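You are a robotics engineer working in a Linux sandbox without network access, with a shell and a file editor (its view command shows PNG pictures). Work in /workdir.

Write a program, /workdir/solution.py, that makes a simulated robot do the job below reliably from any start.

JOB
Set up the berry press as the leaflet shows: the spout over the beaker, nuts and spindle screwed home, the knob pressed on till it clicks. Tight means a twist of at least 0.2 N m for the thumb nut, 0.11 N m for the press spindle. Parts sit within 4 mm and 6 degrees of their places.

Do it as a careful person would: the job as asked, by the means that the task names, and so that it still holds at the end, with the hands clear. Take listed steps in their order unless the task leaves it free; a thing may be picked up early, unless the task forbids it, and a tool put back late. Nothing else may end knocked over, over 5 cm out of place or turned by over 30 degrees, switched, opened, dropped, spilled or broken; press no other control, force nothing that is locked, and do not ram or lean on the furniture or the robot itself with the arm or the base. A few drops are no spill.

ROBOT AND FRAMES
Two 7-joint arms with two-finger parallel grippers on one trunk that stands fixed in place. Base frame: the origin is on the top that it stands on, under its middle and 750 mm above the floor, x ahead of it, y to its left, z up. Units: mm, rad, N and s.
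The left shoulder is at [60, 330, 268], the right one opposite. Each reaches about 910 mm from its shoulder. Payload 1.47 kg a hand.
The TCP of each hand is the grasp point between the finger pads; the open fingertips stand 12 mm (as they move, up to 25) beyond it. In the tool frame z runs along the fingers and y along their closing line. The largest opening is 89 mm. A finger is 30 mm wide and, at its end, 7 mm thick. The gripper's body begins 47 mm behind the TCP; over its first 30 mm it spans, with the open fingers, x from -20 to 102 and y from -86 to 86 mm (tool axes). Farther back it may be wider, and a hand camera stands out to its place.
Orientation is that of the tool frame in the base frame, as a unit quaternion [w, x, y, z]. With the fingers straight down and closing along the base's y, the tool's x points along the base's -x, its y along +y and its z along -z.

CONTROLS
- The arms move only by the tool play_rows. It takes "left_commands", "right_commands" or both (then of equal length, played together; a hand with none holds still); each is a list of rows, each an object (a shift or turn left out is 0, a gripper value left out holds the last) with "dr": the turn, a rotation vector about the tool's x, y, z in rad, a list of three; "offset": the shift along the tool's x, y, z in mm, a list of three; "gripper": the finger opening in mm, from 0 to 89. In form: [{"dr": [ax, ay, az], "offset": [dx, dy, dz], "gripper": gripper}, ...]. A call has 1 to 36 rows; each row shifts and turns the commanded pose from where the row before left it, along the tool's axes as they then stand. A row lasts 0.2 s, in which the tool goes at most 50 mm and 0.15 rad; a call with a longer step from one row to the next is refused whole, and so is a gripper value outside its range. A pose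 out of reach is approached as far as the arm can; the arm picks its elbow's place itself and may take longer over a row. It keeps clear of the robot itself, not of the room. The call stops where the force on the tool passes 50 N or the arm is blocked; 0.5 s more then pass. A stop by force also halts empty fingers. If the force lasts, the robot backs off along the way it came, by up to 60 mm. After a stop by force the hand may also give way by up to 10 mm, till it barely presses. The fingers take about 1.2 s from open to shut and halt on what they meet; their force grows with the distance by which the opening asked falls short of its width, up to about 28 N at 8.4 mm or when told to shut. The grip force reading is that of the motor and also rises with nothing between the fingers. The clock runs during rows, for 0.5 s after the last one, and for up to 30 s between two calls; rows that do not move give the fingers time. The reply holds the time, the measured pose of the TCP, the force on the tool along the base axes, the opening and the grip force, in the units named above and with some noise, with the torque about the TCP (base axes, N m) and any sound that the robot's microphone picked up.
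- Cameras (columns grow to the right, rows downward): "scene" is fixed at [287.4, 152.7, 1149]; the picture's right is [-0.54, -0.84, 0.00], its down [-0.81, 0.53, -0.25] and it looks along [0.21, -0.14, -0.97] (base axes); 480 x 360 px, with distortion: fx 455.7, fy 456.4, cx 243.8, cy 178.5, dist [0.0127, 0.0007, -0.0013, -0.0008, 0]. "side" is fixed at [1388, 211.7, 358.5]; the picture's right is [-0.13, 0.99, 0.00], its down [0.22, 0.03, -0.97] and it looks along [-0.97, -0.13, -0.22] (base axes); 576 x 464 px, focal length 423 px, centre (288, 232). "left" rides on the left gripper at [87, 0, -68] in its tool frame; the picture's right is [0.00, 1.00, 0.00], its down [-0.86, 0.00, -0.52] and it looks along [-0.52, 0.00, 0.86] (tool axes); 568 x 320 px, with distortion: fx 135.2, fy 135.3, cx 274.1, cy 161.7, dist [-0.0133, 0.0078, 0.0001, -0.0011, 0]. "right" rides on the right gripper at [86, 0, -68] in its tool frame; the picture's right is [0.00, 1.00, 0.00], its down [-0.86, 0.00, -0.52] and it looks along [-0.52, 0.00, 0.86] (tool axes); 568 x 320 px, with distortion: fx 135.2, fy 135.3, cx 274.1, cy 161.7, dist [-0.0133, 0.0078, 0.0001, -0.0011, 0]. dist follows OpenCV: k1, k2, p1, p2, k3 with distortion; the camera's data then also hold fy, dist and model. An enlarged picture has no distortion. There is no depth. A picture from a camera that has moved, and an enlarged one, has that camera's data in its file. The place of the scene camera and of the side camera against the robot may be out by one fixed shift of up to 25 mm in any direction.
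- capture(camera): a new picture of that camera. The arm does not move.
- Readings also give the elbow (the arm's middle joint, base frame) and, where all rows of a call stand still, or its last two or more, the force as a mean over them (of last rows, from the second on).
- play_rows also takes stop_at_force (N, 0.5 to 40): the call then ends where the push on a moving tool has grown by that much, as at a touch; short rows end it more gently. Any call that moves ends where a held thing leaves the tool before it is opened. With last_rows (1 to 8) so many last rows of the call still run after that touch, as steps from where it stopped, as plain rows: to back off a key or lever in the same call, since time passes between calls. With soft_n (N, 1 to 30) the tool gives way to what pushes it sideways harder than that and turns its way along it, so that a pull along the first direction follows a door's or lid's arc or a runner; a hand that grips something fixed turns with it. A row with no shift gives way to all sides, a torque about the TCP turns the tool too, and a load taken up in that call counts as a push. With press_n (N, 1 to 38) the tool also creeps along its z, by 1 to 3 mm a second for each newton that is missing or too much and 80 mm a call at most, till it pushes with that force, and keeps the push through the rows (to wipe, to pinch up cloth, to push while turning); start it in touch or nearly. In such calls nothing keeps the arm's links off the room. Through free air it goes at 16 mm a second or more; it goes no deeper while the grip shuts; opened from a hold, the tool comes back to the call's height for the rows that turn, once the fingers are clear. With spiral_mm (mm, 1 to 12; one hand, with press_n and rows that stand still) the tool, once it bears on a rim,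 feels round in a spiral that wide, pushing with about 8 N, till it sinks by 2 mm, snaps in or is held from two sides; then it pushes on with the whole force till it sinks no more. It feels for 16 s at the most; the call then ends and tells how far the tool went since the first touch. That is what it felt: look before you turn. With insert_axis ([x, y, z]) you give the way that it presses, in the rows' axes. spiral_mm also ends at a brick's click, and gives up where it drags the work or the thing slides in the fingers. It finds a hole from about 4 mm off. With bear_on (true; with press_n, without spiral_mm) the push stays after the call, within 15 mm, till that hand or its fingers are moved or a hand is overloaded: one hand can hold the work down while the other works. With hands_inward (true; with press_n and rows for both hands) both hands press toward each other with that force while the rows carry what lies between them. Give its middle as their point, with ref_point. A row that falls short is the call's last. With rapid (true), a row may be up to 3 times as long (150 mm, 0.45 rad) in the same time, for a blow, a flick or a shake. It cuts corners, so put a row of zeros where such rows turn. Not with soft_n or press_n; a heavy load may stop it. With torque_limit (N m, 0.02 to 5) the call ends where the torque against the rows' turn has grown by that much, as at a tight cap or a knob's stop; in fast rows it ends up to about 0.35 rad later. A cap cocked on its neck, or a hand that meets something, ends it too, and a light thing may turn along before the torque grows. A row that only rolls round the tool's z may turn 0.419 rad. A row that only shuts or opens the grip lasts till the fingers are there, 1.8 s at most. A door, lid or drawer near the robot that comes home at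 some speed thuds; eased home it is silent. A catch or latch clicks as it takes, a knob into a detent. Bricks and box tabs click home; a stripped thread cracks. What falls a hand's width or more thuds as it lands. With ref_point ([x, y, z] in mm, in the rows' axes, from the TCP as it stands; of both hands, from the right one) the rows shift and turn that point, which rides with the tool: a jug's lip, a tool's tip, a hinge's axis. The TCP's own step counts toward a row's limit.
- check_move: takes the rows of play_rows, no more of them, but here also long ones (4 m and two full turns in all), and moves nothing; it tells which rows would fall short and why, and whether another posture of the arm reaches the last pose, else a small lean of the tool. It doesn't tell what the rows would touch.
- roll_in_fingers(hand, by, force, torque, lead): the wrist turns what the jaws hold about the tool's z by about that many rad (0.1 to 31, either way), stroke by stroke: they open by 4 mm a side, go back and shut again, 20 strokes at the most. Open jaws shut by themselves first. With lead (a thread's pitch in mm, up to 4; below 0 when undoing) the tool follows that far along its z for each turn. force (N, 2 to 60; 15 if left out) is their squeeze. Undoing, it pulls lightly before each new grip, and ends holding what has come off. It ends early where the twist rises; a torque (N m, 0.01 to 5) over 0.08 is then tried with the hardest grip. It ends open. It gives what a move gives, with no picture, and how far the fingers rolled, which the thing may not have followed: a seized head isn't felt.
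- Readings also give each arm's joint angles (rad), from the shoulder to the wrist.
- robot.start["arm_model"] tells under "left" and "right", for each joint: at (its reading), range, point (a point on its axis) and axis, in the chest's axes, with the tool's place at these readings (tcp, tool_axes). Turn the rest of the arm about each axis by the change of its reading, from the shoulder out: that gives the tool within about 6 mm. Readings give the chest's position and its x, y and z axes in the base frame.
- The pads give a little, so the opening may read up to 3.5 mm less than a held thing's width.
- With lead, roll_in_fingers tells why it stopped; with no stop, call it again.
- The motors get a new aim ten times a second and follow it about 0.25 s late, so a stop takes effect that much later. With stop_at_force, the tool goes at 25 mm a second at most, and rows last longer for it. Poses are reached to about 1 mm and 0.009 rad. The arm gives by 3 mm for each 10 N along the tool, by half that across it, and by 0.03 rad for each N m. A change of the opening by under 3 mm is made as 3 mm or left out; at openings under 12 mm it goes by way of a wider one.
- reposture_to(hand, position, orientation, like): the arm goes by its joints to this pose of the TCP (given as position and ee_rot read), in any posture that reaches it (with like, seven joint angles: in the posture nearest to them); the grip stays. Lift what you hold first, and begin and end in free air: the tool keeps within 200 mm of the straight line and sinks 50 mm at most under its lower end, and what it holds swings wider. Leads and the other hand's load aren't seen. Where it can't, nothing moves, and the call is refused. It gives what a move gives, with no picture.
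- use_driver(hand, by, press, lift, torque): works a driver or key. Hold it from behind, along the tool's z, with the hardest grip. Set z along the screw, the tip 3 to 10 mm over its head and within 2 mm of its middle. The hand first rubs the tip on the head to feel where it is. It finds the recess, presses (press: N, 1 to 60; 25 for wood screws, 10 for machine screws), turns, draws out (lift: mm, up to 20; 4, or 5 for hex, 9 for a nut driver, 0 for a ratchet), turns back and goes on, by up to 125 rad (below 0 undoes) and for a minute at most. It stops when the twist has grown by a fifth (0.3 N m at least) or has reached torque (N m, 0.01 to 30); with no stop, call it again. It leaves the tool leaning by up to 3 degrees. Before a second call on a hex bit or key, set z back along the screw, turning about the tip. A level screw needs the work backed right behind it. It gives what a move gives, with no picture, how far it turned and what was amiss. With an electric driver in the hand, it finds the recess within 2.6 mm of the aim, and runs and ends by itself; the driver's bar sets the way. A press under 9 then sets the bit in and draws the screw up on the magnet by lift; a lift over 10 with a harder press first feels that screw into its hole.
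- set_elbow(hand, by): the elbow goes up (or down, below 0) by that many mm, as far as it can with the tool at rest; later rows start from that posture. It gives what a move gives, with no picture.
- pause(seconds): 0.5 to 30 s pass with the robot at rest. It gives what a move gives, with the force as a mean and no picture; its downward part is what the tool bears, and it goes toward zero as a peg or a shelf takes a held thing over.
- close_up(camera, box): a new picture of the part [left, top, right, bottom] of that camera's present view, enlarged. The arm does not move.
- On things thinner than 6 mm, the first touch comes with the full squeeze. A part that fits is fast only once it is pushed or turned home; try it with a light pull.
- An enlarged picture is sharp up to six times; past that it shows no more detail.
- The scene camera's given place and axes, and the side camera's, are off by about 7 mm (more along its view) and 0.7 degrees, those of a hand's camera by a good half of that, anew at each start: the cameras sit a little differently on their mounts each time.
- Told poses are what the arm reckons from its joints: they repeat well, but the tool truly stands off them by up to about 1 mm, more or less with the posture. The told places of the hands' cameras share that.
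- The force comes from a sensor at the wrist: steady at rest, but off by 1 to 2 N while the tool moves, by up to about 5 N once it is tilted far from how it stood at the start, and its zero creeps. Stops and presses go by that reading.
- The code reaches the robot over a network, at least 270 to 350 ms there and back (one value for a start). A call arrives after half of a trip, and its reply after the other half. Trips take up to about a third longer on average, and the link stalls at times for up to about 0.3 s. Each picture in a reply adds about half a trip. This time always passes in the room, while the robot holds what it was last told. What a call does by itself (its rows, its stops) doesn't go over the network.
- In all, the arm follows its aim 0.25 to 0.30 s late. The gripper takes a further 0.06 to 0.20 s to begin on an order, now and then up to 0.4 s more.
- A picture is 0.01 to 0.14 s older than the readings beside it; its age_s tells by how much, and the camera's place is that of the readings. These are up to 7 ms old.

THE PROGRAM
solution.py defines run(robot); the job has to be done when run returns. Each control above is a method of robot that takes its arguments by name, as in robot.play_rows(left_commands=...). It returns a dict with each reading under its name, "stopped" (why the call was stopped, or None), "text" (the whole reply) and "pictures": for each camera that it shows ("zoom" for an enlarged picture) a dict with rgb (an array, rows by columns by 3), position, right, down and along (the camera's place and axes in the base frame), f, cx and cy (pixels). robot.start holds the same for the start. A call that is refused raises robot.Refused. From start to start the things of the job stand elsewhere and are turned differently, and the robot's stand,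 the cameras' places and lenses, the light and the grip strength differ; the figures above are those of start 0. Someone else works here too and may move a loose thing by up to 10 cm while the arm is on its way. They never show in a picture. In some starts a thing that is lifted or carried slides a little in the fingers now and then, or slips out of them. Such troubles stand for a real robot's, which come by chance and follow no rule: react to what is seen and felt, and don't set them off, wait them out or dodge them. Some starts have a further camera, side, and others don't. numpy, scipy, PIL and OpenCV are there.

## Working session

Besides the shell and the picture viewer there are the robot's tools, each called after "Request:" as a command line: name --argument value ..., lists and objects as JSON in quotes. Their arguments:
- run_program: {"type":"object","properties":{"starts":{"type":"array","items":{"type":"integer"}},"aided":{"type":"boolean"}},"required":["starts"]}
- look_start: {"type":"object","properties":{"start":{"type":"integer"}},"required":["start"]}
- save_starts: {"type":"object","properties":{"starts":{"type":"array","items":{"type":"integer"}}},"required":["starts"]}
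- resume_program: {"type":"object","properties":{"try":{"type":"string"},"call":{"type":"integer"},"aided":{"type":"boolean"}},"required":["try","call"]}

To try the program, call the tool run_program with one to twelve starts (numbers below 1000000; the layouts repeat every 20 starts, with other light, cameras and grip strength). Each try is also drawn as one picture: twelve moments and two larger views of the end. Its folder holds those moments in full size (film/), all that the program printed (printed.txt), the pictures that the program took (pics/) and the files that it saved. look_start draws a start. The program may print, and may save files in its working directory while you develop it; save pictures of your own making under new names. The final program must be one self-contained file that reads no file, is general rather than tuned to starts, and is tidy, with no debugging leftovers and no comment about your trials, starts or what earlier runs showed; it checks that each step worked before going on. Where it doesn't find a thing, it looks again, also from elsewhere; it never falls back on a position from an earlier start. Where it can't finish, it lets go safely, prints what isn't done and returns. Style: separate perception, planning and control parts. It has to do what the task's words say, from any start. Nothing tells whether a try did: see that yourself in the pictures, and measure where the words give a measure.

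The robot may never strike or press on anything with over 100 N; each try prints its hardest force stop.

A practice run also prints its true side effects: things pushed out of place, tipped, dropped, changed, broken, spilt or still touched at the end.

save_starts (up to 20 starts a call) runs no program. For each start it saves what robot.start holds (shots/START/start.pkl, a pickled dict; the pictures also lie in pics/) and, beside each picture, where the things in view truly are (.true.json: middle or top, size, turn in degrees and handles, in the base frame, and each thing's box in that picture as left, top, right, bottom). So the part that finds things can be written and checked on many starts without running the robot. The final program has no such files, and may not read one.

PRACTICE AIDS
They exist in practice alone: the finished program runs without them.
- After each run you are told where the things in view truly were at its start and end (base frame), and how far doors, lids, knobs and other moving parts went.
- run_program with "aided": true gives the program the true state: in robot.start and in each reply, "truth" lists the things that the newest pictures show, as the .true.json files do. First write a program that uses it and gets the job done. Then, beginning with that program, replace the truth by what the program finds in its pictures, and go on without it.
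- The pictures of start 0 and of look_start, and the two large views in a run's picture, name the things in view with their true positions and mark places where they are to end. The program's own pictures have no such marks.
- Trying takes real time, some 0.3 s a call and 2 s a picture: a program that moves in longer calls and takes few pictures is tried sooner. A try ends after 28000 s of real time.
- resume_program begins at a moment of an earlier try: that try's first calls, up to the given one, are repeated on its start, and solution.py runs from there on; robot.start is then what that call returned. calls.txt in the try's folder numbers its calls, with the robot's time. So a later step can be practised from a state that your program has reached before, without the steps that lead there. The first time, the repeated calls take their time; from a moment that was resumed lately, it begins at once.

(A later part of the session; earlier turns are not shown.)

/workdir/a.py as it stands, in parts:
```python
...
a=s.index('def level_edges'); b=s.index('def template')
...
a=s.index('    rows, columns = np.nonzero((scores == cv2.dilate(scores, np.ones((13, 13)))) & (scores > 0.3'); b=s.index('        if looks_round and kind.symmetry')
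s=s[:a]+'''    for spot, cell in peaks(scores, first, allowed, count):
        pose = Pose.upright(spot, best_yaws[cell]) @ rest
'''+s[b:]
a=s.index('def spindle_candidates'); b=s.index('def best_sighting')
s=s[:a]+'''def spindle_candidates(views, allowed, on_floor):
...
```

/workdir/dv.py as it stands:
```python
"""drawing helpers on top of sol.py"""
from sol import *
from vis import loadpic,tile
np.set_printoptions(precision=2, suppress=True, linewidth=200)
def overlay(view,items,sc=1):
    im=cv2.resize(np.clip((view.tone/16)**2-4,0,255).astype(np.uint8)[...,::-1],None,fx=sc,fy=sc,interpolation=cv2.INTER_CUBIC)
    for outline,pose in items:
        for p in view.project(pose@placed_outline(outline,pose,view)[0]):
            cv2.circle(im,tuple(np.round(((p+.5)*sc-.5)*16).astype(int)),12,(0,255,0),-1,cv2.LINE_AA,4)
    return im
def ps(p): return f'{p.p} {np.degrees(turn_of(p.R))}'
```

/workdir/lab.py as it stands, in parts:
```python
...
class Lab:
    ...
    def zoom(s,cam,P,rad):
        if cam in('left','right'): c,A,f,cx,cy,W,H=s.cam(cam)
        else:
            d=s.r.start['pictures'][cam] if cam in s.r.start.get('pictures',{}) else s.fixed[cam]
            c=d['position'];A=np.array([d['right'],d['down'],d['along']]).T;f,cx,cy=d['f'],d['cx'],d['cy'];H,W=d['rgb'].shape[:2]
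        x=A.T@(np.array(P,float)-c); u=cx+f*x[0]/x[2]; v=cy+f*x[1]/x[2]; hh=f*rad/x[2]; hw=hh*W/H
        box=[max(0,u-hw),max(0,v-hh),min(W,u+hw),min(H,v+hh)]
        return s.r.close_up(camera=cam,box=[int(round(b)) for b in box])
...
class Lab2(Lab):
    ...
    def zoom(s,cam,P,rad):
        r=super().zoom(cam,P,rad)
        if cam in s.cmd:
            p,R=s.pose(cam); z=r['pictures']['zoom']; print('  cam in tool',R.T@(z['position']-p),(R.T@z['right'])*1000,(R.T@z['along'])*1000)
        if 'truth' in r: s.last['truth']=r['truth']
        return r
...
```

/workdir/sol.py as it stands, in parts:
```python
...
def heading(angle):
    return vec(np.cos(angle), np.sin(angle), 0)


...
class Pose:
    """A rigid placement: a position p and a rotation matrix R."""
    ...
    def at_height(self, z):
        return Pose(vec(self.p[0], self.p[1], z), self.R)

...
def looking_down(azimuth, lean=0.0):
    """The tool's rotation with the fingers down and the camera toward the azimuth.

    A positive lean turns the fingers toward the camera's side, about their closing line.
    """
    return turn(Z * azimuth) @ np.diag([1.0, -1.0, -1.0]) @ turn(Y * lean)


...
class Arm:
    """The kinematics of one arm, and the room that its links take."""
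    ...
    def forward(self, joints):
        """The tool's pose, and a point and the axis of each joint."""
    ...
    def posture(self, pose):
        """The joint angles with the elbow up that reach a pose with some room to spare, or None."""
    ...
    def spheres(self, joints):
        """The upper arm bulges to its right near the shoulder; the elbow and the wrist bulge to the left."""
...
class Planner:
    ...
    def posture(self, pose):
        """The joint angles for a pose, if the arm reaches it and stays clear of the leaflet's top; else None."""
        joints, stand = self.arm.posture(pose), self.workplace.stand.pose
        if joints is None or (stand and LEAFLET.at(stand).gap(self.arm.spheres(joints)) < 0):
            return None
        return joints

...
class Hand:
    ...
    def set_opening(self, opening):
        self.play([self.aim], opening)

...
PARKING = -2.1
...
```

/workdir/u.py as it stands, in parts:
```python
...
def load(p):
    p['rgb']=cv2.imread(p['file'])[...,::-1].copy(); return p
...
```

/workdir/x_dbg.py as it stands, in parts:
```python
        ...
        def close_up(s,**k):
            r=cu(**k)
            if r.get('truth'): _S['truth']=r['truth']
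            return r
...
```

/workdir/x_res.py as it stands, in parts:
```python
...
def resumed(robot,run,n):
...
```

```bash
cd /workdir && ls runs/028_start81 runs/028_start81/pics | head -60; cat u.py; sed -n 1,60p runs/028_start90/printed.txt | cut -c1-150
```

```text
runs/028_start81:
calls.txt
film
film.png
pics
printed.txt
solution.py
state0.pkl
state1.pkl
state2.pkl
state3.pkl
state4.pkl
state5.pkl
state6.pkl
state7.pkl
state8.pkl

runs/028_start81/pics:
000_left.json
000_left.png
000_right.json
000_right.png
000_scene.json
000_scene.png
000_side.json
000_side.png
005_zoom.json
005_zoom.png
008_zoom.json
008_zoom.png
011_zoom.json
011_zoom.png
013_zoom.json
013_zoom.png
016_zoom.json
016_zoom.png
017_zoom.json
017_zoom.png
019_zoom.json
019_zoom.png
020_zoom.json
020_zoom.png
023_zoom.json
023_zoom.png
024_zoom.json
024_zoom.png
030_zoom.json
030_zoom.png
035_zoom.json
035_zoom.png
043_zoom.json
043_zoom.png
052_zoom.json
052_zoom.png
060_zoom.json
060_zoom.png
065_zoom.json
065_zoom.png
082_zoom.json
082_zoom.png
from tp import *
import glob
def pics(run):
    d=glob.glob(f'runs/{run}')[0]; out=[]
    for f in sorted(glob.glob(d+'/pics/*zoom.png'),key=lambda f:int(f.split('/')[-1].split('_')[0])):
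        p=json.load(open(f[:-4]+'.json')); p['file']=f; out.append(p)
    return out
def load(p):
    p['rgb']=cv2.imread(p['file'])[...,::-1].copy(); return p
def state(run,n,i):
    s=pickle.load(open(f'runs/{run}/state{n}.pkl','rb')); W,P=setup(i%20)
    for t,(p,f) in zip([W.stand,W.block]+W.parts,s['things']): t.pose=p and Pose(*p); t.fitted=f
    return W,P,Pose(*s['mount']),Pose(*s['cam'])
def hview(p,mount,cam,opening=89):
    return View(load(p),mount,[s.at(camera_pose(p)@cam.inverse()) for s in hand_solids(opening)])
def crop(v,point,half=50,sc=3,items=()):
    c=v.project(point); im=overlay(v,items,sc); h=int(half*v.scale(point)*sc); x,y=(c*sc).astype(int)
    im=cv2.copyMakeBorder(im,h,h,h,h,0); return cv2.resize(im[y:y+2*h,x:x+2*h],(320,320),interpolation=cv2.INTER_CUBIC)
survey missing: [] stand [396.3  70.8   0. ] block [169.9  65.8  12.1] mount [ 4.4  2.2 -1.7] t 39.0
> beaker t39  at[ 147.7 -184.3   11.6] w45/60 lean0 cost 0.0+0.1+1.1
  look beaker s0.88 d[ 0.3 -0.3  0. ] err[-0.   0.4 -0.4] tilt0.1/0
  look beaker s0.77 d[0.  0.3 0.1] err[ 0.   0.3 -0.3] tilt0.1/0
  hand s0.77 d[-0. -0.  0.] [-0.1 -0.   0. ] err[-0.1 -0.5 -0.1] tilt0.2/0
  seat d[ 0.2 -0.2  0.6] -0.00
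  lower True d[-0.4  0.3 -0.7] F[ 0.  -0.2  0.6] w44.9
  look beaker s0.83 d[-0.1 -0.6 -0.7] err[-0.3  0.2 -0.1] tilt0.0/0
  real 290s
beaker: in place
> pan t119  at[223.  -60.2  11.4] w5/18 lean0 cost 0.0+0.1+4.6
  look pan s0.86 d[ 0.3 -0.2 -0.4] err[ 0.8 -0.1 -1. ] y-0.4 tilt0.1/0
  look pan s0.74 d[ 0.5 -0.7  0. ] err[ 0.6 -1.1 -0.9] y-0.2 tilt0.5/0
  hand s0.71 d[ 0.6 -0.4 -0.5] [-0.  -0.   0.2] err[ 1.1 -0.7 -1.7] y0.2 tilt0.1/1
  seat d[-0.3 -0.6  0.1] -0.08
  lower True d[ 0.7  0.2 -2. ] F[-0.8  0.2  3.9] w4.7
  look pan s0.89 d[-0.4  0.1 -0.8] err[ 0.7 -0.2 -0.7] y-0.2 tilt0.1/0
  real 387s
pan: in place
> basket t167  at[ 234.5 -319.4   11. ] w5/18 lean0 cost 0.0+0.0+0.2
  look basket s0.94 d[ 0.4 -0.3 -0. ] err[-0.1  0.2 -1. ] tilt0.1/0
  look basket s0.88 d[ 0.6 -0.5  0.5] err[ 0.4 -0.1 -0.4] tilt0.2/0
  hand s0.81 d[-0.3  0.  -0.7] [ 0.1  0.3 -0. ] err[ 0.  -0.6 -1.5] tilt0.5/1
  seat d[-0.2  0.5 -0.3] 0.38
  lower True d[ 0.1 -0.3 -0.9] F[-0.3 -0.3 -1.4] w5.1
  look basket s0.85 d[ 0.  -0.4 -0.6] err[ 0.1  0.3 -0.8] tilt0.1/0
  real 485s
basket: in place
> plate t215  at[776.1 176.3  11.7] w22/37 lean30 cost 2.5+0.3+1.0
  look plate s0.95 d[ 0.4 -0.6  0.6] err[ 0.5 -0.3  0.1] tilt0.0/0
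  look plate s0.96 d[ 0.9 -0.5  0.1] err[ 0.7 -0.2  0.2] tilt0.2/0
  hand s0.90 d[ 0.1  0.1 -0.2] [-0.1 -0.1 -0. ] err[ 0.9 -1.   0.3] tilt0.3/0
  seat d[0. 0. 0.] 0.00
  lower True d[ 0.4 -0.7  0.4] F[ 0.6 -0.1  1.2] w21.4
  look plate s0.84 d[ 0.  -0.4 -0.8] err[ 0.6 -0.9 -1.1] tilt0.1/0
  real 581s
plate: in place
> beam t263  at[635.1 327.   11.7] w39/54 lean0 cost 0.0+0.2+0.5
  look beam s0.96 d[ 0.3 -0.3 -0.1] err[ 0.3 -0.3 -0.4] y-0.3 tilt0.1/0
  look beam s0.90 d[ 0.1 -0.1  0.2] err[ 0.3 -0.1 -0.2] y-0.3 tilt0.3/0
  hand s0.76 d[ 0.  -0.  -0.1] [ 0.1 -0.1 -0.1] err[0.2 0.5 0.1] y0.2 tilt0.3/0
  seat d[0. 0. 0.] 0.00
  lower True d[0.3 0.3 0. ] F[ 0.1  0.1 -1.2] w39.4
  look beam s0.82 d[ 0.2 -0.8  0.1] err[-0.2  0.2 -0.3] y-0.3 tilt0.1/0
  real 684s
beam: in place
> thumb nut t313  at[546.3 220.2  11.9] w27/42 lean0 cost 0.0+0.0+1.0
  look thumb nut s0.93 d[-0.  -0.4 -0.4] err[-0.7 -0.2 -0.5] tilt0.0/0
  look thumb nut s0.92 d[ 0.5 -0.4 -0.1] err[-0.7 -0.5 -0.6] tilt0.0/0
  hand s0.88 d[-0.1  0.  -0. ] [ 0.  0. -0.] err[-0.7 -0.3 -0. ] tilt0.1/0
  seat d[-0.  -0.2  0.4] -0.13
  lower True d[-1.1  0.9 -1.2] F[-0.2  0.4  1.1] w28.1
   roll 5.23 z210.8 F[-7.2 -1.   4.5] T0.01 w26.1 
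   roll 0.29 z202.9 F[1.4 0.  0.7] T0.05 w26.1 the amount asked; th
   roll 0.01 z204.6 F[ 1.5 -0.8  0.4] T0.4 w26.5 
  real 1102s
thumb nut: in place
> thumb nut t468  at[584.  131.6  11.9] w27/42 lean0 cost 0.0+0.1+0.9
  look thumb nut s0.92 d[-0.1 -0.3 -0.5] err[-0.1  0.3 -0.6] tilt0.0/0
  look thumb nut s0.95 d[ 0.2 -0.1  0.1] err[ 0.  -0.3 -0.5] tilt0.3/0
```

```bash
cd /workdir && ls runs/028_start81/film; sed -n 40,140p runs/028_start81/calls.txt | awk '{printf "%s:%s:%s ", $1,$2,substr($4,1,4)} END {print ""}'; ls runs/028_start81/pics | grep zoom.png | tr '\n' ' '; grep -h "^> pan\|hand s.*y.*tilt" -A0 runs/02[0-8]_start*/printed.txt | grep "^> pan" | sort | uniq -c | sort -rn | head -30
```

```text
00_0s.png
01_74s.png
02_110s.png
03_157s.png
04_226s.png
05_310s.png
06_431s.png
07_599s.png
08_827s.png
09_970s.png
10_1142s.png
11_1286s.png
40:114.1:clos 41:116.6:play 42:118.5:play 43:122.0:repo 44:125.0:play 45:127.9:play 46:128.2:clos 47:130.0:play 48:133.7:play 49:135.3:play 50:135.6:clos 51:138.9:play 52:141.7:play 53:142.9:play 54:144.3:play 55:145.8:play 56:147.1:repo 57:149.4:play 58:153.0:play 59:155.8:play 60:157.3:play 61:159.6:play 62:161.8:play 63:164.1:repo 64:164.4:clos 65:168.4:repo 66:168.7:clos 67:173.7:repo 68:174.1:clos 69:179.8:repo 70:182.0:play 71:184.9:play 72:185.2:clos 73:187.0:play 74:190.8:play 75:192.5:play 76:192.8:clos 77:196.0:play 78:198.9:play 79:199.9:play 80:201.3:play 81:202.8:play 82:204.1:repo 83:206.3:play 84:210.0:play 85:212.4:play 86:213.9:play 87:216.1:play 88:218.4:play 89:222.4:repo 90:222.8:clos 91:225.8:repo 92:226.1:clos 93:230.7:repo 94:231.0:clos 95:235.6:repo 96:237.8:play 97:240.9:play 98:241.3:clos 99:243.2:play 100:247.2:play 101:248.3:play 102:250.5:play 103:252.8:play 104:255.2:repo 105:255.6:clos 106:258.6:repo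 107:259.0:clos 108:263.4:repo 109:263.8:clos 110:267.5:repo 111:269.7:play 112:272.8:play 113:273.1:clos 114:274.9:play 115:278.6:play 116:280.4:play 117:280.7:clos 118:284.0:play 119:286.9:play 120:287.9:play 121:289.4:play 122:290.9:play 123:292.2:repo 124:294.4:play 125:298.3:play 126:301.5:play 127:303.0:play 128:305.3:play 129:307.6:play 130:310.0:repo 131:310.3:clos 132:313.4:repo 133:313.7:clos 134:317.6:repo 135:317.9:clos 136:321.3:repo 137:323.8:play 138:326.7:play 139:327.0:clos 140:328.8:play 
005_zoom.png 008_zoom.png 011_zoom.png 013_zoom.png 016_zoom.png 017_zoom.png 019_zoom.png 020_zoom.png 023_zoom.png 024_zoom.png 030_zoom.png 035_zoom.png 043_zoom.png 052_zoom.png 060_zoom.png 065_zoom.png 082_zoom.png 085_zoom.png 087_zoom.png 092_zoom.png 097_zoom.png 113_zoom.png 116_zoom.png 118_zoom.png 123_zoom.png 131_zoom.png 133_zoom.png 135_zoom.png 140_zoom.png 145_zoom.png 161_zoom.png 163_zoom.png 165_zoom.png 170_zoom.png 174_zoom.png 181_zoom.png 188_zoom.png 195_zoom.png 199_zoom.png 206_zoom.png 214_zoom.png 220_zoom.png 225_zoom.png 231_zoom.png 239_zoom.png 245_zoom.png 250_zoom.png 256_zoom.png 257_zoom.png 265_zoom.png 271_zoom.png 275_zoom.png 282_zoom.png 290_zoom.png 293_zoom.png 297_zoom.png 301_zoom.png 308_zoom.png 368_zoom.png 372_zoom.png 379_zoom.png 387_zoom.png 389_zoom.png 393_zoom.png 398_zoom.png 404_zoom.png 494_zoom.png 504_zoom.png 512_zoom.png 514_zoom.png 519_zoom.png 528_zoom.png 543_zoom.png 552_zoom.png 598_zoom.png 602_zoom.png 608_zoom.png 615_zoom.png       1 > pan t388  at[ 250.9 -308.3   11.1] w5/18 lean0 cost 0.0+0.0+3.0
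      1 > pan t354  at[ 232.8 -302.6   11.4] w5/18 lean0 cost 0.0+0.0+3.0
      1 > pan t318  at[ 235.5 -305.3   10.5] w5/18 lean0 cost 0.0+0.1+7.0
      1 > pan t310  at[ 127.  -134.7   10.4] w5/18 lean0 cost 0.0+0.5+3.0
      1 > pan t288  at[ 127.  -135.    10.3] w5/18 lean0 cost 0.0+0.5+3.0
      1 > pan t266  at[ 127.3 -134.8   10.4] w5/18 lean0 cost 0.0+0.5+3.0
      1 > pan t263  at[ 235.1 -304.    10.7] w5/18 lean0 cost 0.0+2.0+4.5
      1 > pan t243  at[ 127.1 -135.1   10.5] w5/18 lean0 cost 0.0+0.5+3.0
      1 > pan t231  at[ 234.9 -303.6   10.6] w5/18 lean0 cost 0.0+0.1+5.9
      1 > pan t221  at[ 126.9 -134.7   10.6] w5/18 lean0 cost 0.0+0.5+3.0
      1 > pan t199  at[ 126.8 -134.8   10.5] w5/18 lean0 cost 0.0+0.5+3.0
      1 > pan t176  at[ 127.1 -134.8   10.6] w5/18 lean0 cost 0.0+0.5+3.0
      1 > pan t174  at[ 233.6 -303.    10.9] w5/18 lean0 cost 0.0+0.6+4.6
      1 > pan t170  at[ 181.9 -110.4   11.4] w5/18 lean0 cost 0.0+0.0+3.0
      1 > pan t154  at[ 127.2 -134.9   10.9] w5/18 lean0 cost 0.0+0.5+3.0
      1 > pan t151  at[221.1 -57.6  11. ] w5/18 lean0 cost 0.0+0.4+3.0
      1 > pan t144  at[151.6 -72.5  11.9] w5/18 lean0 cost 0.0+0.3+4.0
      1 > pan t136  at[283.1 -94.5  11.6] w5/18 lean0 cost 0.0+0.1+3.0
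      1 > pan t135  at[ 127.7 -135.2   11.6] w5/18 lean0 cost 0.0+0.5+3.0
      1 > pan t131  at[ 126.8 -134.9   11.6] w5/18 lean0 cost 0.0+0.5+3.0
      1 > pan t128  at[ 232.3 -304.4   11.7] w5/18 lean0 cost 0.0+0.0+3.0
      1 > pan t119  at[258.8 -24.9  11.1] w5/18 lean0 cost 0.0+0.1+3.1
      1 > pan t119  at[257.8 -24.2  11.4] w5/18 lean0 cost 0.0+0.1+4.6
      1 > pan t119  at[223.  -60.2  11.4] w5/18 lean0 cost 0.0+0.1+4.6
      1 > pan t119  at[221.9 -61.2  11.4] w5/18 lean0 cost 0.0+0.1+3.0
      1 > pan t118  at[223.1 -58.3  11.9] w5/18 lean0 cost 0.0+0.1+4.6
      1 > pan t118  at[ 233.4 -302.7   11.3] w5/18 lean0 cost 0.0+0.0+4.5
      1 > pan t117  at[222.7 -59.9  11.4] w5/18 lean0 cost 0.0+0.1+4.6
      1 > pan t116  at[283.9 -94.   11.2] w5/18 lean0 cost 0.0+0.1+3.0
      1 > pan t114  at[ 124.  -166.2   11.7] w5/18 lean0 cost 0.0+0.3+4.0
```

```bash
cd /workdir && for d in runs/02[0-8]_start*; do awk -v d=$d '/^> pan/{p=1} /^pan: in place/{p=0} p&&/hand s|lower|isn.t/{print d, $0}' $d/printed.txt; done | cut -c6-150
```

```text
021_start1   hand s0.69 d[-0.2 -0.6 -2.3] [ 0.4  0.  -0.5] err[-0.6 -2.7 -0.6] y-2.8 tilt0.3/1
021_start1   lower True d[ 1.2 -1.   0.6] F[ 2.9 -2.4 -1.6] w4.8
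021_start12   hand s0.75 d[ 0.  -0.3 -0.7] [ 0.   0.  -0.2] err[ 1.1  0.6 -1.8] y0.3 tilt0.3/1
021_start12   lower True d[ 0.8 -1.4  1.7] F[ 1.1 -1.1 -0.5] w4.8
022_start43   hand s0.67 d[ 0.2 -0.5 -1.5] [ 0.2  0.  -0.3] err[-0.1 -0.3 -1.7] y-0.6 tilt0.3/1
022_start43   lower True d[ 0.2 -0.6 -2.1] F[0.2 0.2 0.2] w5.0
022_start44 pan: it isn't in the fingers
022_start44 pan: it isn't in the fingers
022_start44 pan: it isn't in the fingers
022_start44 pan: it isn't in the fingers
022_start44 pan: it isn't in the fingers
022_start44 pan: it isn't in the fingers
022_start44 pan: it isn't in the fingers
022_start44 pan: it isn't in the fingers
022_start44 pan: it isn't in the fingers
022_start44 Stopped: pan: it isn't in the fingers
022_start47 pan: it isn't in the fingers
022_start47   hand s0.72 d[-0.3  0.1 -0.6] [ 0.3 -0.1  0.1] err[ 0.  -0.6 -1. ] y-1.5 tilt0.1/0
022_start47   lower True d[ 0.2 -0.2 -0.7] F[0.3 0.4 0.7] w4.0
026_start61 pan: it isn't in the fingers
026_start61   hand s0.76 d[ 0.1 -0.8 -9.8] [ 0.3  0.  -0.5] err[-0.4 -1.3 -2. ] y-2.0 tilt0.3/1
026_start61   lower False d[-0.2  0.  -3.3] F[-0.4  0.   0.6] w4.7
026_start61   hand s0.73 d[-0.1  0.2  1.2] [-0.  -0.1  0.1] err[-0.6 -1.  -1.1] y-1.5 tilt0.3/0
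026_start61   lower True d[-0.4  0.2 -2. ] F[0.1 0.2 0.5] w4.7
026_start63   hand s0.72 d[ 0.7 -0.  -0.8] [0.2 0.3 0.5] err[ 1.5  0.7 -1.1] y-0.5 tilt0.6/0
026_start63   lower True d[ 0.5 -1.2 -1.1] F[-0.2 -0.2  0.1] w4.8
026_start64   hand s0.69 d[ 0.9  0.2 -0.7] [-0.  -0.   0.7] err[ 1.1  1.1 -1.8] y0.4 tilt0.0/0
026_start64   lower True d[ 0.1 -0.3 -1.7] F[0.  0.4 0.3] w4.8
026_start68   hand s0.71 d[ 0.9 -0.2 -1.1] [-0.1 -0.1  0.5] err[ 0.6  0.4 -0.9] y0.5 tilt0.5/0
026_start68   lower True d[ 0.2 -0.7 -2.2] F[ 0.2  0.4 -0.2] w4.7
026_start69   hand s0.69 d[ 0.2 -0.2 -0.7] [ 0.  0. -0.] err[ 0.8 -1.  -1.5] y0.3 tilt0.1/0
026_start69   lower True d[ 0.4 -0.2 -2.2] F[-0.2  0.4  0.2] w4.8
026_start70   hand s0.69 d[ 1.1 -0.5 -1.2] [ 0.1 -0.   0.5] err[ 0.9 -0.9 -2.1] y0.2 tilt0.5/0
026_start70   lower True d[ 0.1  0.3 -2.5] F[ 1.   0.1 -0.1] w4.8
028_start81 pan: it isn't in the fingers
028_start81 pan: it isn't in the fingers
028_start81 pan: it isn't in the fingers
028_start81   hand s0.56 d[ -0.1  -0.5 -10.2] [ 0.1 -0.   0.1] err[ 0.8 -2.2 -8.5] y-0.2 tilt0.3/7
028_start81   lower True d[ 0.2  0.1 -5.3] F[-0.1 -0.2 -0.7] w4.1
028_start86   hand s0.69 d[ 0.2 -0.3 -0.3] [ 0.3  0.  -0.2] err[ 1.   0.3 -1. ] y-1.0 tilt0.3/0
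028_start86   lower True d[ 0.5 -0.2 -1.3] F[ 0.4 -0.3 -1.2] w4.8
028_start88   hand s0.70 d[ 0.3 -0.1 -0.3] [-0.  -0.1  0.1] err[-0.2  1.  -1.3] y-0.3 tilt0.1/0
028_start88   lower True d[ 0.6 -0.4 -1.4] F[0.  0.5 0.7] w4.8
028_start89   hand s0.69 d[-0.1 -0.3 -0.2] [ 0.2  0.1 -0.4] err[-0.1  1.4 -0.6] y-1.4 tilt0.2/0
028_start89   lower True d[ 0.7 -0.7 -1.2] F[ 0.1 -0.1  0.8] w4.7
028_start90   hand s0.71 d[ 0.6 -0.4 -0.5] [-0.  -0.   0.2] err[ 1.1 -0.7 -1.7] y0.2 tilt0.1/1
028_start90   lower True d[ 0.7  0.2 -2. ] F[-0.8  0.2  3.9] w4.7
028_start98   hand s0.71 d[ 0.2 -0.  -0.4] [ 0.  -0.1  0.1] err[-0.9 -0.  -0.3] y0.2 tilt0.1/0
028_start98   lower True d[ 0.6 -0.2 -0.5] F[0.  0.2 0.2] w4.8
```

```bash
cd /workdir && cat x_res.py; echo ------; cat x_exp.py; echo -----; cat build.py
```

```text
import pickle,time,glob
np.set_printoptions(precision=2, suppress=True, linewidth=200)
def resumed(robot,run,n):
    i=int(run.split('start')[1]); s0=pickle.load(open(f'/workdir/shots/{i if glob.glob(f"/workdir/shots/{i}") else i%20}/start.pkl','rb'))
    r=robot.start if 'left_position' in robot.start else robot.pause(seconds=0.5)
    robot.start={**s0,**{k:v for k,v in r.items() if k!='pictures'}}
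    s=pickle.load(open(f'/workdir/runs/{run}/state{n}.pkl','rb'))
    W,H=Workplace(),Hand(robot,'left'); H.camera_places=[Pose(*s['cam'])]*20
    for t,(p,f) in zip([W.stand,W.block]+W.parts,s['things']): t.pose=p and Pose(*p); t.fitted=f
    chest=Pose(s0['chest position'],np.array(s0['chest axes']).T)
    B=Arm(s0['arm_model']['right'],chest); q=np.array(r['right_joint angles'])
    W.robot_solids=[Solid.cylinder(50,(z-50,z+50),x,y) for x,y,z,r in B.spheres(q)[:4]]+[Solid.cylinder(63,(0,320),60,-330),Solid.cylinder(35,(0,1200),25,0),Solid.cylinder(60,(0,120),25,0)]
    P=Planner(Arm(s0['arm_model']['left'],chest),W); S=Scout(H,P); S.mount=Pose(*s['mount'])
    return W,H,P,S,Fitter(H,P,S)
def rows_to(H,*poses):
    path=[H.aim,*poses]; st=[a.inverse()@b for a,b in zip(path,path[1:])]
    return [{"offset":s.p.tolist(),"dr":turn_of(s.R).tolist()} for s in st]
def quat(R):
    x,y,z,w=Rotation.from_matrix(R).as_quat().tolist(); return [w,x,y,z]
------
def run(robot):
    chest = Pose(robot.start["chest position"], np.array(robot.start["chest axes"], float).T)
    H=Hand(robot,'left'); A=Arm(robot.start["arm_model"]["left"], chest)
    park_other_arm(robot,chest); H.rise(330)
    key=[round(float(pickle.load(open(f'/workdir/shots/{i}/start.pkl','rb'))['pictures']['scene']['f']),2) for i in (1,5,6,7,9,11)]
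    k=key.index(round(float(robot.start['pictures']['scene']['f']),2))
    def leaf():
        r=robot.close_up(camera='scene',box=[190,0,420,172]); t=[t for t in r['truth'] if 'leaflet' in t['name']]
        return np.r_[t[0]['centre'],t[0]['yaw']] if t else None
    log=[]
    for az in [(-75,-21),(-60,-10),(-45,0),(-32,6),(-21,-52),(-10,12)][k]:
        def go(j2):
            q=np.array([A.sense*np.radians(az),j2,0,0.75,0,0.3,0]); T=A.forward(q)[0]; H.travel(T,q); return q
        go(0.3); l0=leaf(); print('az',az,l0)
        for j2 in np.r_[0.5,0.7,np.arange(0.8,1.22,0.02)]:
            try: go(j2)
            except Mishap as m: print(m); break
            l=leaf(); g=LEAFLET.at(Pose.upright(vec(396.3,70.7,0),np.pi/4)); s=A.spheres(H.joints)
            log.append((H.joints,l0,l))
            if l is None or np.abs(l-l0).max()>0.5 or j2>1.19:
                print('  j',H.joints[:3],'leaf',l,'gaps',(g.distance(s[:,:3])-s[:,3])[:5])
                if l is not None and np.abs(l-l0)[:3].max()>1.5: break
        go(0.3)
    pickle.dump(log,open('log.pkl','wb'))
-----
import glob,sys
def build(extra=(),out='solution.py'):
    src='\n\n'.join(open(f).read().strip('\n')+'\n' for f in sorted(glob.glob('/workdir/src/*.py'))+list(extra))
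    open('/workdir/'+out,'w').write(src)
if __name__=='__main__':
    build(out='sol.py')
    if len(sys.argv)>1: build([a for a in sys.argv[1:] if a!='final'])
```

```bash
cd /workdir && cat > x_exp.py <<'EOF'
def run(robot):
    W,H,P,S,F=resumed(robot,'028_start81',1)
    def show(tag):
        r=robot.close_up(camera='left',box=[100,60,460,260])
        t=[t for t in r['truth'] if 'pan' in t['name']]
        q=robot.pause(seconds=0.5)
        print(tag,q['time_s'],q['left_position'],q['left_gripper_width'],q['left_finger_force'],q['left_ft_force'],q['left_ft_torque'],[(x['centre'],x['tilt'],x['yaw']) for x in t])
    show('now')
    robot.close_up(camera='scene',box=[200,60,480,270])
    H.set_opening(0); show('reshut')
    robot.pause(seconds=3); show('later')
EOF
python3 build.py x_res.py x_exp.py
```

```text
(no output)
```

Request:
resume_program --try "028_start81" --call 52 --aided true

```text
start 81: the program ran to its end; ended at 153 s after 9 calls; force stops 0; side effects: bp pan is still touched; picture: runs/029_start81/film.png
truly, at the start (base frame, mm): juice beaker middle [486.0, -123.0, 32.0], turned -179.0 degrees; juice pan middle [224.0, -314.0, 24.0], turned -40.0 degrees; currant basket middle [151.0, -186.0, 42.0], turned 59.0 degrees; pressing plate middle [805.0, 197.0, 30.0], turned 157.0 degrees; cross beam middle [508.0, 327.0, 19.0], turned -40.0 degrees; thumb nut middle [484.0, 187.0, 20.0], turned 43.0 degrees; thumb nut middle [711.0, 77.0, 20.0], turned 116.0 degrees; press spindle middle [455.0, 276.0, 22.0], turned 108.0 degrees; star knob middle [651.0, 169.0, 25.0], turned 122.0 degrees; press leaflet middle [226.0, 242.0, 133.0], turned 46.0 degrees; press stand middle [414.0, 53.0, 101.0], turned 45.0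 degrees; press work board middle [435.0, 32.0, 17.0], turned 45.0 degrees
truly, at the end (base frame, mm): juice beaker middle [464.0, 4.0, 44.0], turned -180.0 degrees; juice pan middle [231.0, -311.0, 281.0], turned -38.0 degrees; currant basket middle [151.0, -186.0, 42.0], turned 59.0 degrees; pressing plate middle [805.0, 197.0, 30.0], turned 157.0 degrees; cross beam middle [508.0, 327.0, 19.0], turned -40.0 degrees; thumb nut middle [484.0, 187.0, 20.0], turned 43.0 degrees; thumb nut middle [711.0, 77.0, 20.0], turned 116.0 degrees; press spindle middle [455.0, 276.0, 22.0], turned 108.0 degrees; star knob middle [651.0, 169.0, 25.0], turned 122.0 degrees
now 143.7 [274.0, -257.9, 330.6] 10.3 28.1 [2.9, -1.1, -3.5] [0.36, -0.43, 0.34] [([231.0, -311.0, 281.0], 23, -38.0)]
reshut 147.1 [274.0, -257.9, 330.6] 10.3 27.9 [3.0, -1.0, -3.4] [0.34, -0.41, 0.34] [([231.0, -311.0, 281.0], 23, -38.0)]
later 152.9 [274.0, -257.9, 330.7] 10.3 27.9 [2.9, -1.1, -3.3] [0.35, -0.41, 0.34] [([231.0, -311.0, 281.0], 23, -38.0)]
```

```bash
cd /workdir && ls runs/029_start81/pics; python3 - <<'EOF'
import cv2,glob,numpy as np
fs=sorted(glob.glob('runs/029_start81/pics/*zoom.png'))
ims=[cv2.resize(cv2.imread(f),(640,400)) for f in fs[-4:-2]]
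cv2.imwrite('tmp/a.png',np.hstack(ims))
EOF
```

```text
070_zoom.json
070_zoom.png
072_zoom.json
072_zoom.png
074_zoom.json
074_zoom.png
078_zoom.json
078_zoom.png
```

View /workdir/tmp/a.png

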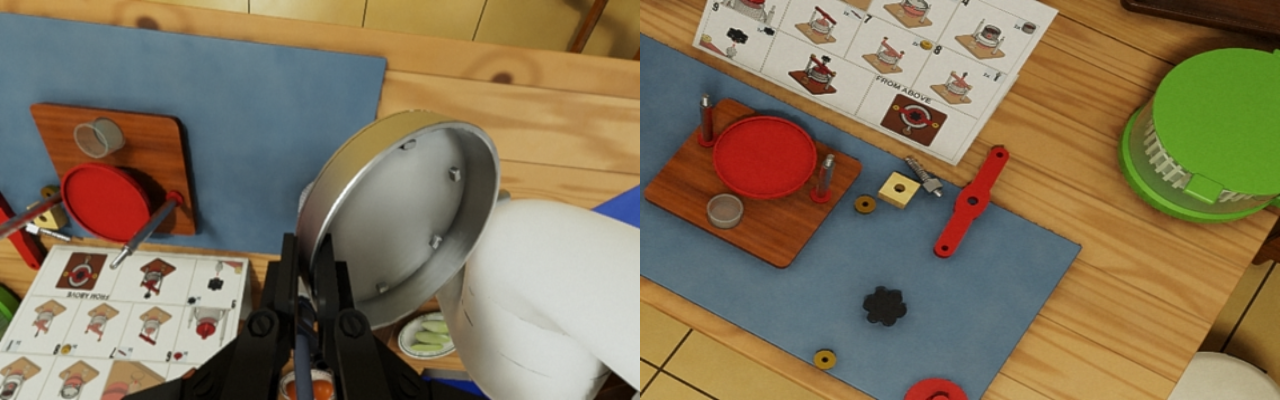

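View /workdir/runs/029_start81/film.png

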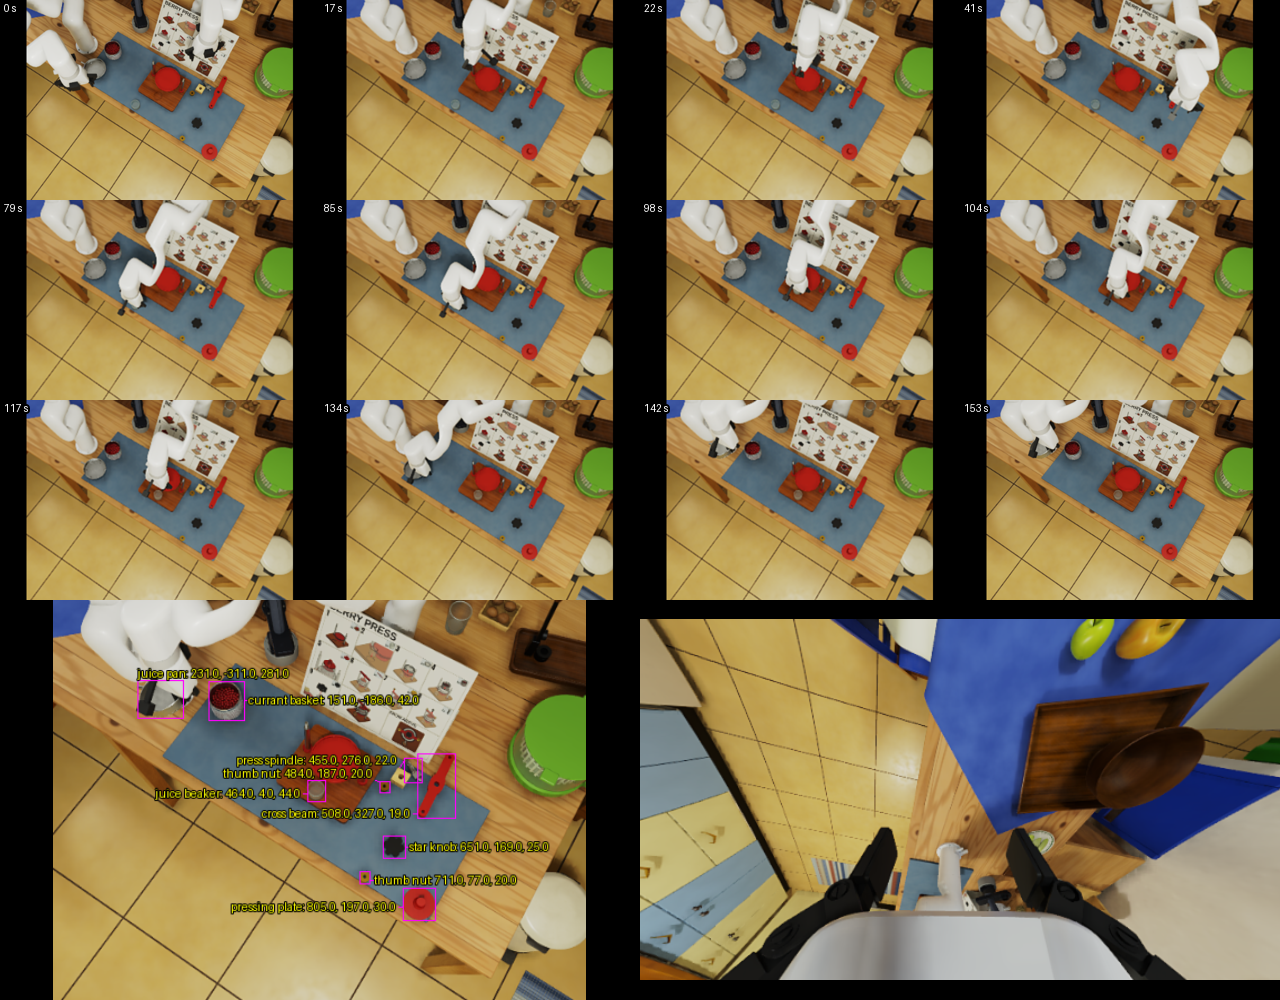

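```bash
cd /workdir && cat tp.py | head -40; cat > t9.py <<'EOF'
from u import *
s0=pickle.load(open('shots/1/start.pkl','rb'))
chest=Pose(s0['chest position'],np.array(s0['chest axes']).T)
for side in ('left','right'):
    B=Arm(s0['arm_model'][side],chest); print(side,B.sense,B.limits.round(2).tolist())
parking=Pose(B.shoulder+520*heading(PARKING),looking_down(PARKING)).at_height(450)
q=B.posture(parking); print(q); print(B.spheres(q).round()); print(B.forward(q)[1].round(),B.forward(q)[2].round(2))
EOF
python3 t9.py; ls runs/029_start81/film
```

```text
from dv import *
import pickle,json,time,sys
NAMES={'juice beaker':BEAKER,'juice pan':PAN,'currant basket':BASKET,'pressing plate':PLATE,'cross beam':BEAM,'thumb nut':NUT,'press spindle':SPINDLE,'star knob':KNOB}
def true_pose(t):
    k=NAMES[t['name']]; c=np.array(t['centre'])*[1,1,0]+Z*12; y=np.radians(t['yaw'])
    if k is SPINDLE: return Pose.upright(c,y-np.pi/2)@LYING
    if k is PAN: return Pose.upright(c-15*heading(y-np.pi/2),y)
    return Pose.upright(c,y)
def layout(i):
    T={}
    for c in ('scene','left','right','side'):
        for k in json.load(open(f'shots/{i%20}/pics/000_{c}.true.json'))['things']:
            if k['name'] in NAMES: T[(k['name'],tuple(k['centre']))]=k
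    W=Workplace(); W.stand.pose=Pose.upright(vec(396.3,70.7,0)+(vec(35,35,0) if i%20==8 else 0),np.pi/4); W.block.pose=W.stand.pose@Pose(BLOCK_PLACE)
    for t in T.values():
        [p for p in W.all_of(NAMES[t['name']]) if p.pose is None][0].pose=true_pose(t)
    return W
def setup(i):
    s=pickle.load(open(f'shots/{i}/start.pkl','rb')); W=layout(i)
    chest=Pose(s['chest position'],np.array(s['chest axes']).T)
    A=Arm(s['arm_model']['left'],chest); B=Arm(s['arm_model']['right'],chest)
    q=B.posture(Pose(B.shoulder+520*heading(PARKING),looking_down(PARKING)).at_height(450))
    W.robot_solids=[Solid.cylinder(50,(z-50,z+50),x,y) for x,y,z,r in B.spheres(q)[:4]]+[Solid.cylinder(63,(0,320),60,-330),Solid.cylinder(35,(0,1200),25,0),Solid.cylinder(60,(0,120),25,0)]
    return W,Planner(A,W)
def plan_all(W,P,show=5):
    out=[]
    for n,(part,seat) in enumerate(leaflet_steps(W)):
      for k in range(4):
        r=P.next_transfer(part,seat)
        if r is None: out.append(f'{part.kind.name[-4:]} NONE'); part.pose=seat.pose; break
        stop=r.seat is not seat and r.seat is not seat.via
        if stop or r.grip.cost+r.pick.cost+r.place.cost>show: out.append(f'{part.kind.name[-4:]} {"STOP" if stop else ""} w{r.grip.width:.0f}/{r.grip.opening:.0f} lean {np.degrees(np.arccos(-r.pick.pose.R[2,2])):.0f} {r.grip.cost:.1f}+{r.pick.cost:.1f}+{r.place.cost:.1f}')
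        part.pose=r.place.pose@r.grip.pose.inverse()
        if r.seat is seat: break
      else: out.append('LOOP')
      if seat.thread: part.pose=part.pose.shifted(-Z*seat.thread.travel)
    return out
if __name__=='__main__':
  for i in map(int,sys.argv[1:]):
    W,P=setup(i); t=time.time()
left -1.0 [[-3.05, 3.05], [-2.02, 2.06], [-3.05, 3.05], [-0.05, 3.16], [-3.05, 3.05], [-1.66, 3.11], [-3.05, 3.05]]
right 1.0 [[-3.05, 3.05], [-2.02, 2.06], [-3.05, 3.05], [-0.05, 3.16], [-3.05, 3.05], [-1.66, 3.11], [-3.05, 3.05]]
[-2.1   0.28 -0.    1.03  0.    1.83 -0.  ]
[[ -20. -289.  287.   42.]
 [ -37. -308.  369.   67.]
 [  11. -335.  369.   63.]
 [  38. -369.  422.   55.]
 [  28. -385.  484.   50.]
 [  19. -400.  546.   50.]
 [  -7. -445.  535.   42.]
 [ -38. -498.  567.   42.]
 [ -70. -552.  599.   42.]
 [-101. -606.  632.   42.]
 [-133. -660.  664.   42.]
 [-164. -713.  697.   42.]
 [  45. -475.  535.   42.]
 [-112. -744.  697.   42.]
 [-202. -779.  600.   42.]]
[[  60. -330.  268.]
 [  60. -330.  268.]
 [  19. -401.  549.]
 [  -7. -445.  535.]
 [-164. -713.  697.]
 [-164. -713.  697.]
 [-202. -779.  600.]] [[ 0.    0.    1.  ]
 [ 0.86 -0.5   0.  ]
 [-0.14 -0.24  0.96]
 [ 0.86 -0.5  -0.  ]
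 [-0.49 -0.83  0.25]
 [ 0.86 -0.5   0.  ]
 [-0.   -0.   -1.  ]]
00_0s.png
01_17s.png
02_22s.png
03_41s.png
04_79s.png
05_85s.png
06_98s.png
07_104s.png
08_117s.png
09_134s.png
10_142s.png
11_153s.png
```

```bash
cd /workdir && cat > t9.py <<'EOF'
import pickle,numpy as np
for i in range(20):
    s=pickle.load(open(f'shots/{i}/start.pkl','rb')); print(i,np.round(s['right_joint angles'],2),np.round(s['right_position']),np.round(s['chest position']),np.round(s['left_position']))
EOF
python3 t9.py; cat ed.py
```

```text
0 [ 1.86 -0.65 -1.4   1.65 -0.64  1.61 -2.67] [ 550. -330.  336.] [  0.   0. 268.] [334. 622. 335.]
1 [-0.66  0.68  0.96  1.41 -0.56  1.34 -2.82] [ 665. -330.  216.] [  0.  -0. 268.] [358. 159. 369.]
2 [ 1.84 -0.7  -1.4   1.75 -0.69  1.54 -2.63] [ 550. -331.  300.] [ -0.  -0. 268.] [412. 210. 300.]
3 [ 1.06 -0.58 -0.84  2.2  -0.43  1.38 -2.74] [ 434. -330.  288.] [  0.  -0. 268.] [383.  82. 288.]
4 [ 1.83 -0.71 -1.53  1.94 -0.73  1.32 -2.61] [ 549. -330.  216.] [  0.   0. 268.] [332. 207. 362.]
5 [ 1.84 -0.74 -1.41  1.79 -0.73  1.51 -2.61] [ 550. -330.  282.] [  0.   0. 268.] [411. 213. 282.]
6 [ 1.85 -0.64 -1.41  1.67 -0.64  1.58 -2.67] [ 550. -330.  328.] [  0.  -0. 268.] [353. 172. 327.]
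7 [ 0.42  0.54 -0.57  1.43  0.29  1.26  2.97] [ 666. -330.  216.] [ -0.   0. 268.] [377. 267. 356.]
8 [ 0.61  0.63 -0.85  1.42  0.48  1.31  2.87] [ 665. -330.  216.] [ -0.  -0. 268.] [336. 201. 343.]
9 [ 1.35 -0.8  -0.94  2.12 -0.62  1.57 -2.56] [ 434. -330.  309.] [ -0.   0. 268.] [370. 278. 309.]
10 [ 1.85 -0.65 -1.41  1.68 -0.63  1.58 -2.67] [ 550. -330.  326.] [ -0.  -0. 268.] [354. 168. 326.]
11 [ 1.85 -0.76 -1.4   1.78 -0.75  1.54 -2.59] [ 550. -330.  286.] [  0.   0. 268.] [406. 221. 286.]
12 [ 1.88 -0.66 -1.39  1.61 -0.65  1.65 -2.66] [ 550. -330.  347.] [  0.   0. 268.] [350. 176. 346.]
13 [ 1.83 -0.64 -1.43  1.73 -0.63  1.53 -2.67] [ 550. -330.  309.] [ -0.  -0. 268.] [416. 201. 309.]
14 [ 1.42 -0.9  -1.    2.18 -0.72  1.57 -2.48] [ 434. -330.  282.] [ -0.  -0. 268.] [409. 217. 282.]
15 [ 1.83 -0.64 -1.43  1.74 -0.64  1.52 -2.67] [ 550. -331.  307.] [  0.  -0. 268.] [401. 230. 307.]
16 [ 1.88 -0.66 -1.39  1.61 -0.65  1.65 -2.66] [ 549. -330.  348.] [  0.   0. 268.] [360. 596. 348.]
17 [-0.67  0.68  0.96  1.41 -0.56  1.34 -2.82] [ 666. -330.  216.] [ -0.   0. 268.] [344. 187. 364.]
18 [ 1.85 -0.74 -1.39  1.74 -0.73  1.56 -2.61] [ 550. -330.  299.] [ -0.  -0. 268.] [426. 180. 299.]
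19 [-0.67  0.68  0.96  1.41 -0.56  1.34 -2.82] [ 665. -330.  216.] [ -0.   0. 268.] [348. 179. 366.]
def sub(f,a,b,n=1):
    p='/workdir/src/'+f+'.py'; s=open(p).read(); assert s.count(a)>=1,(f,a); assert n!=1 or s.count(a)==1,(f,a,s.count(a)); open(p,'w').write(s.replace(a,b))
```

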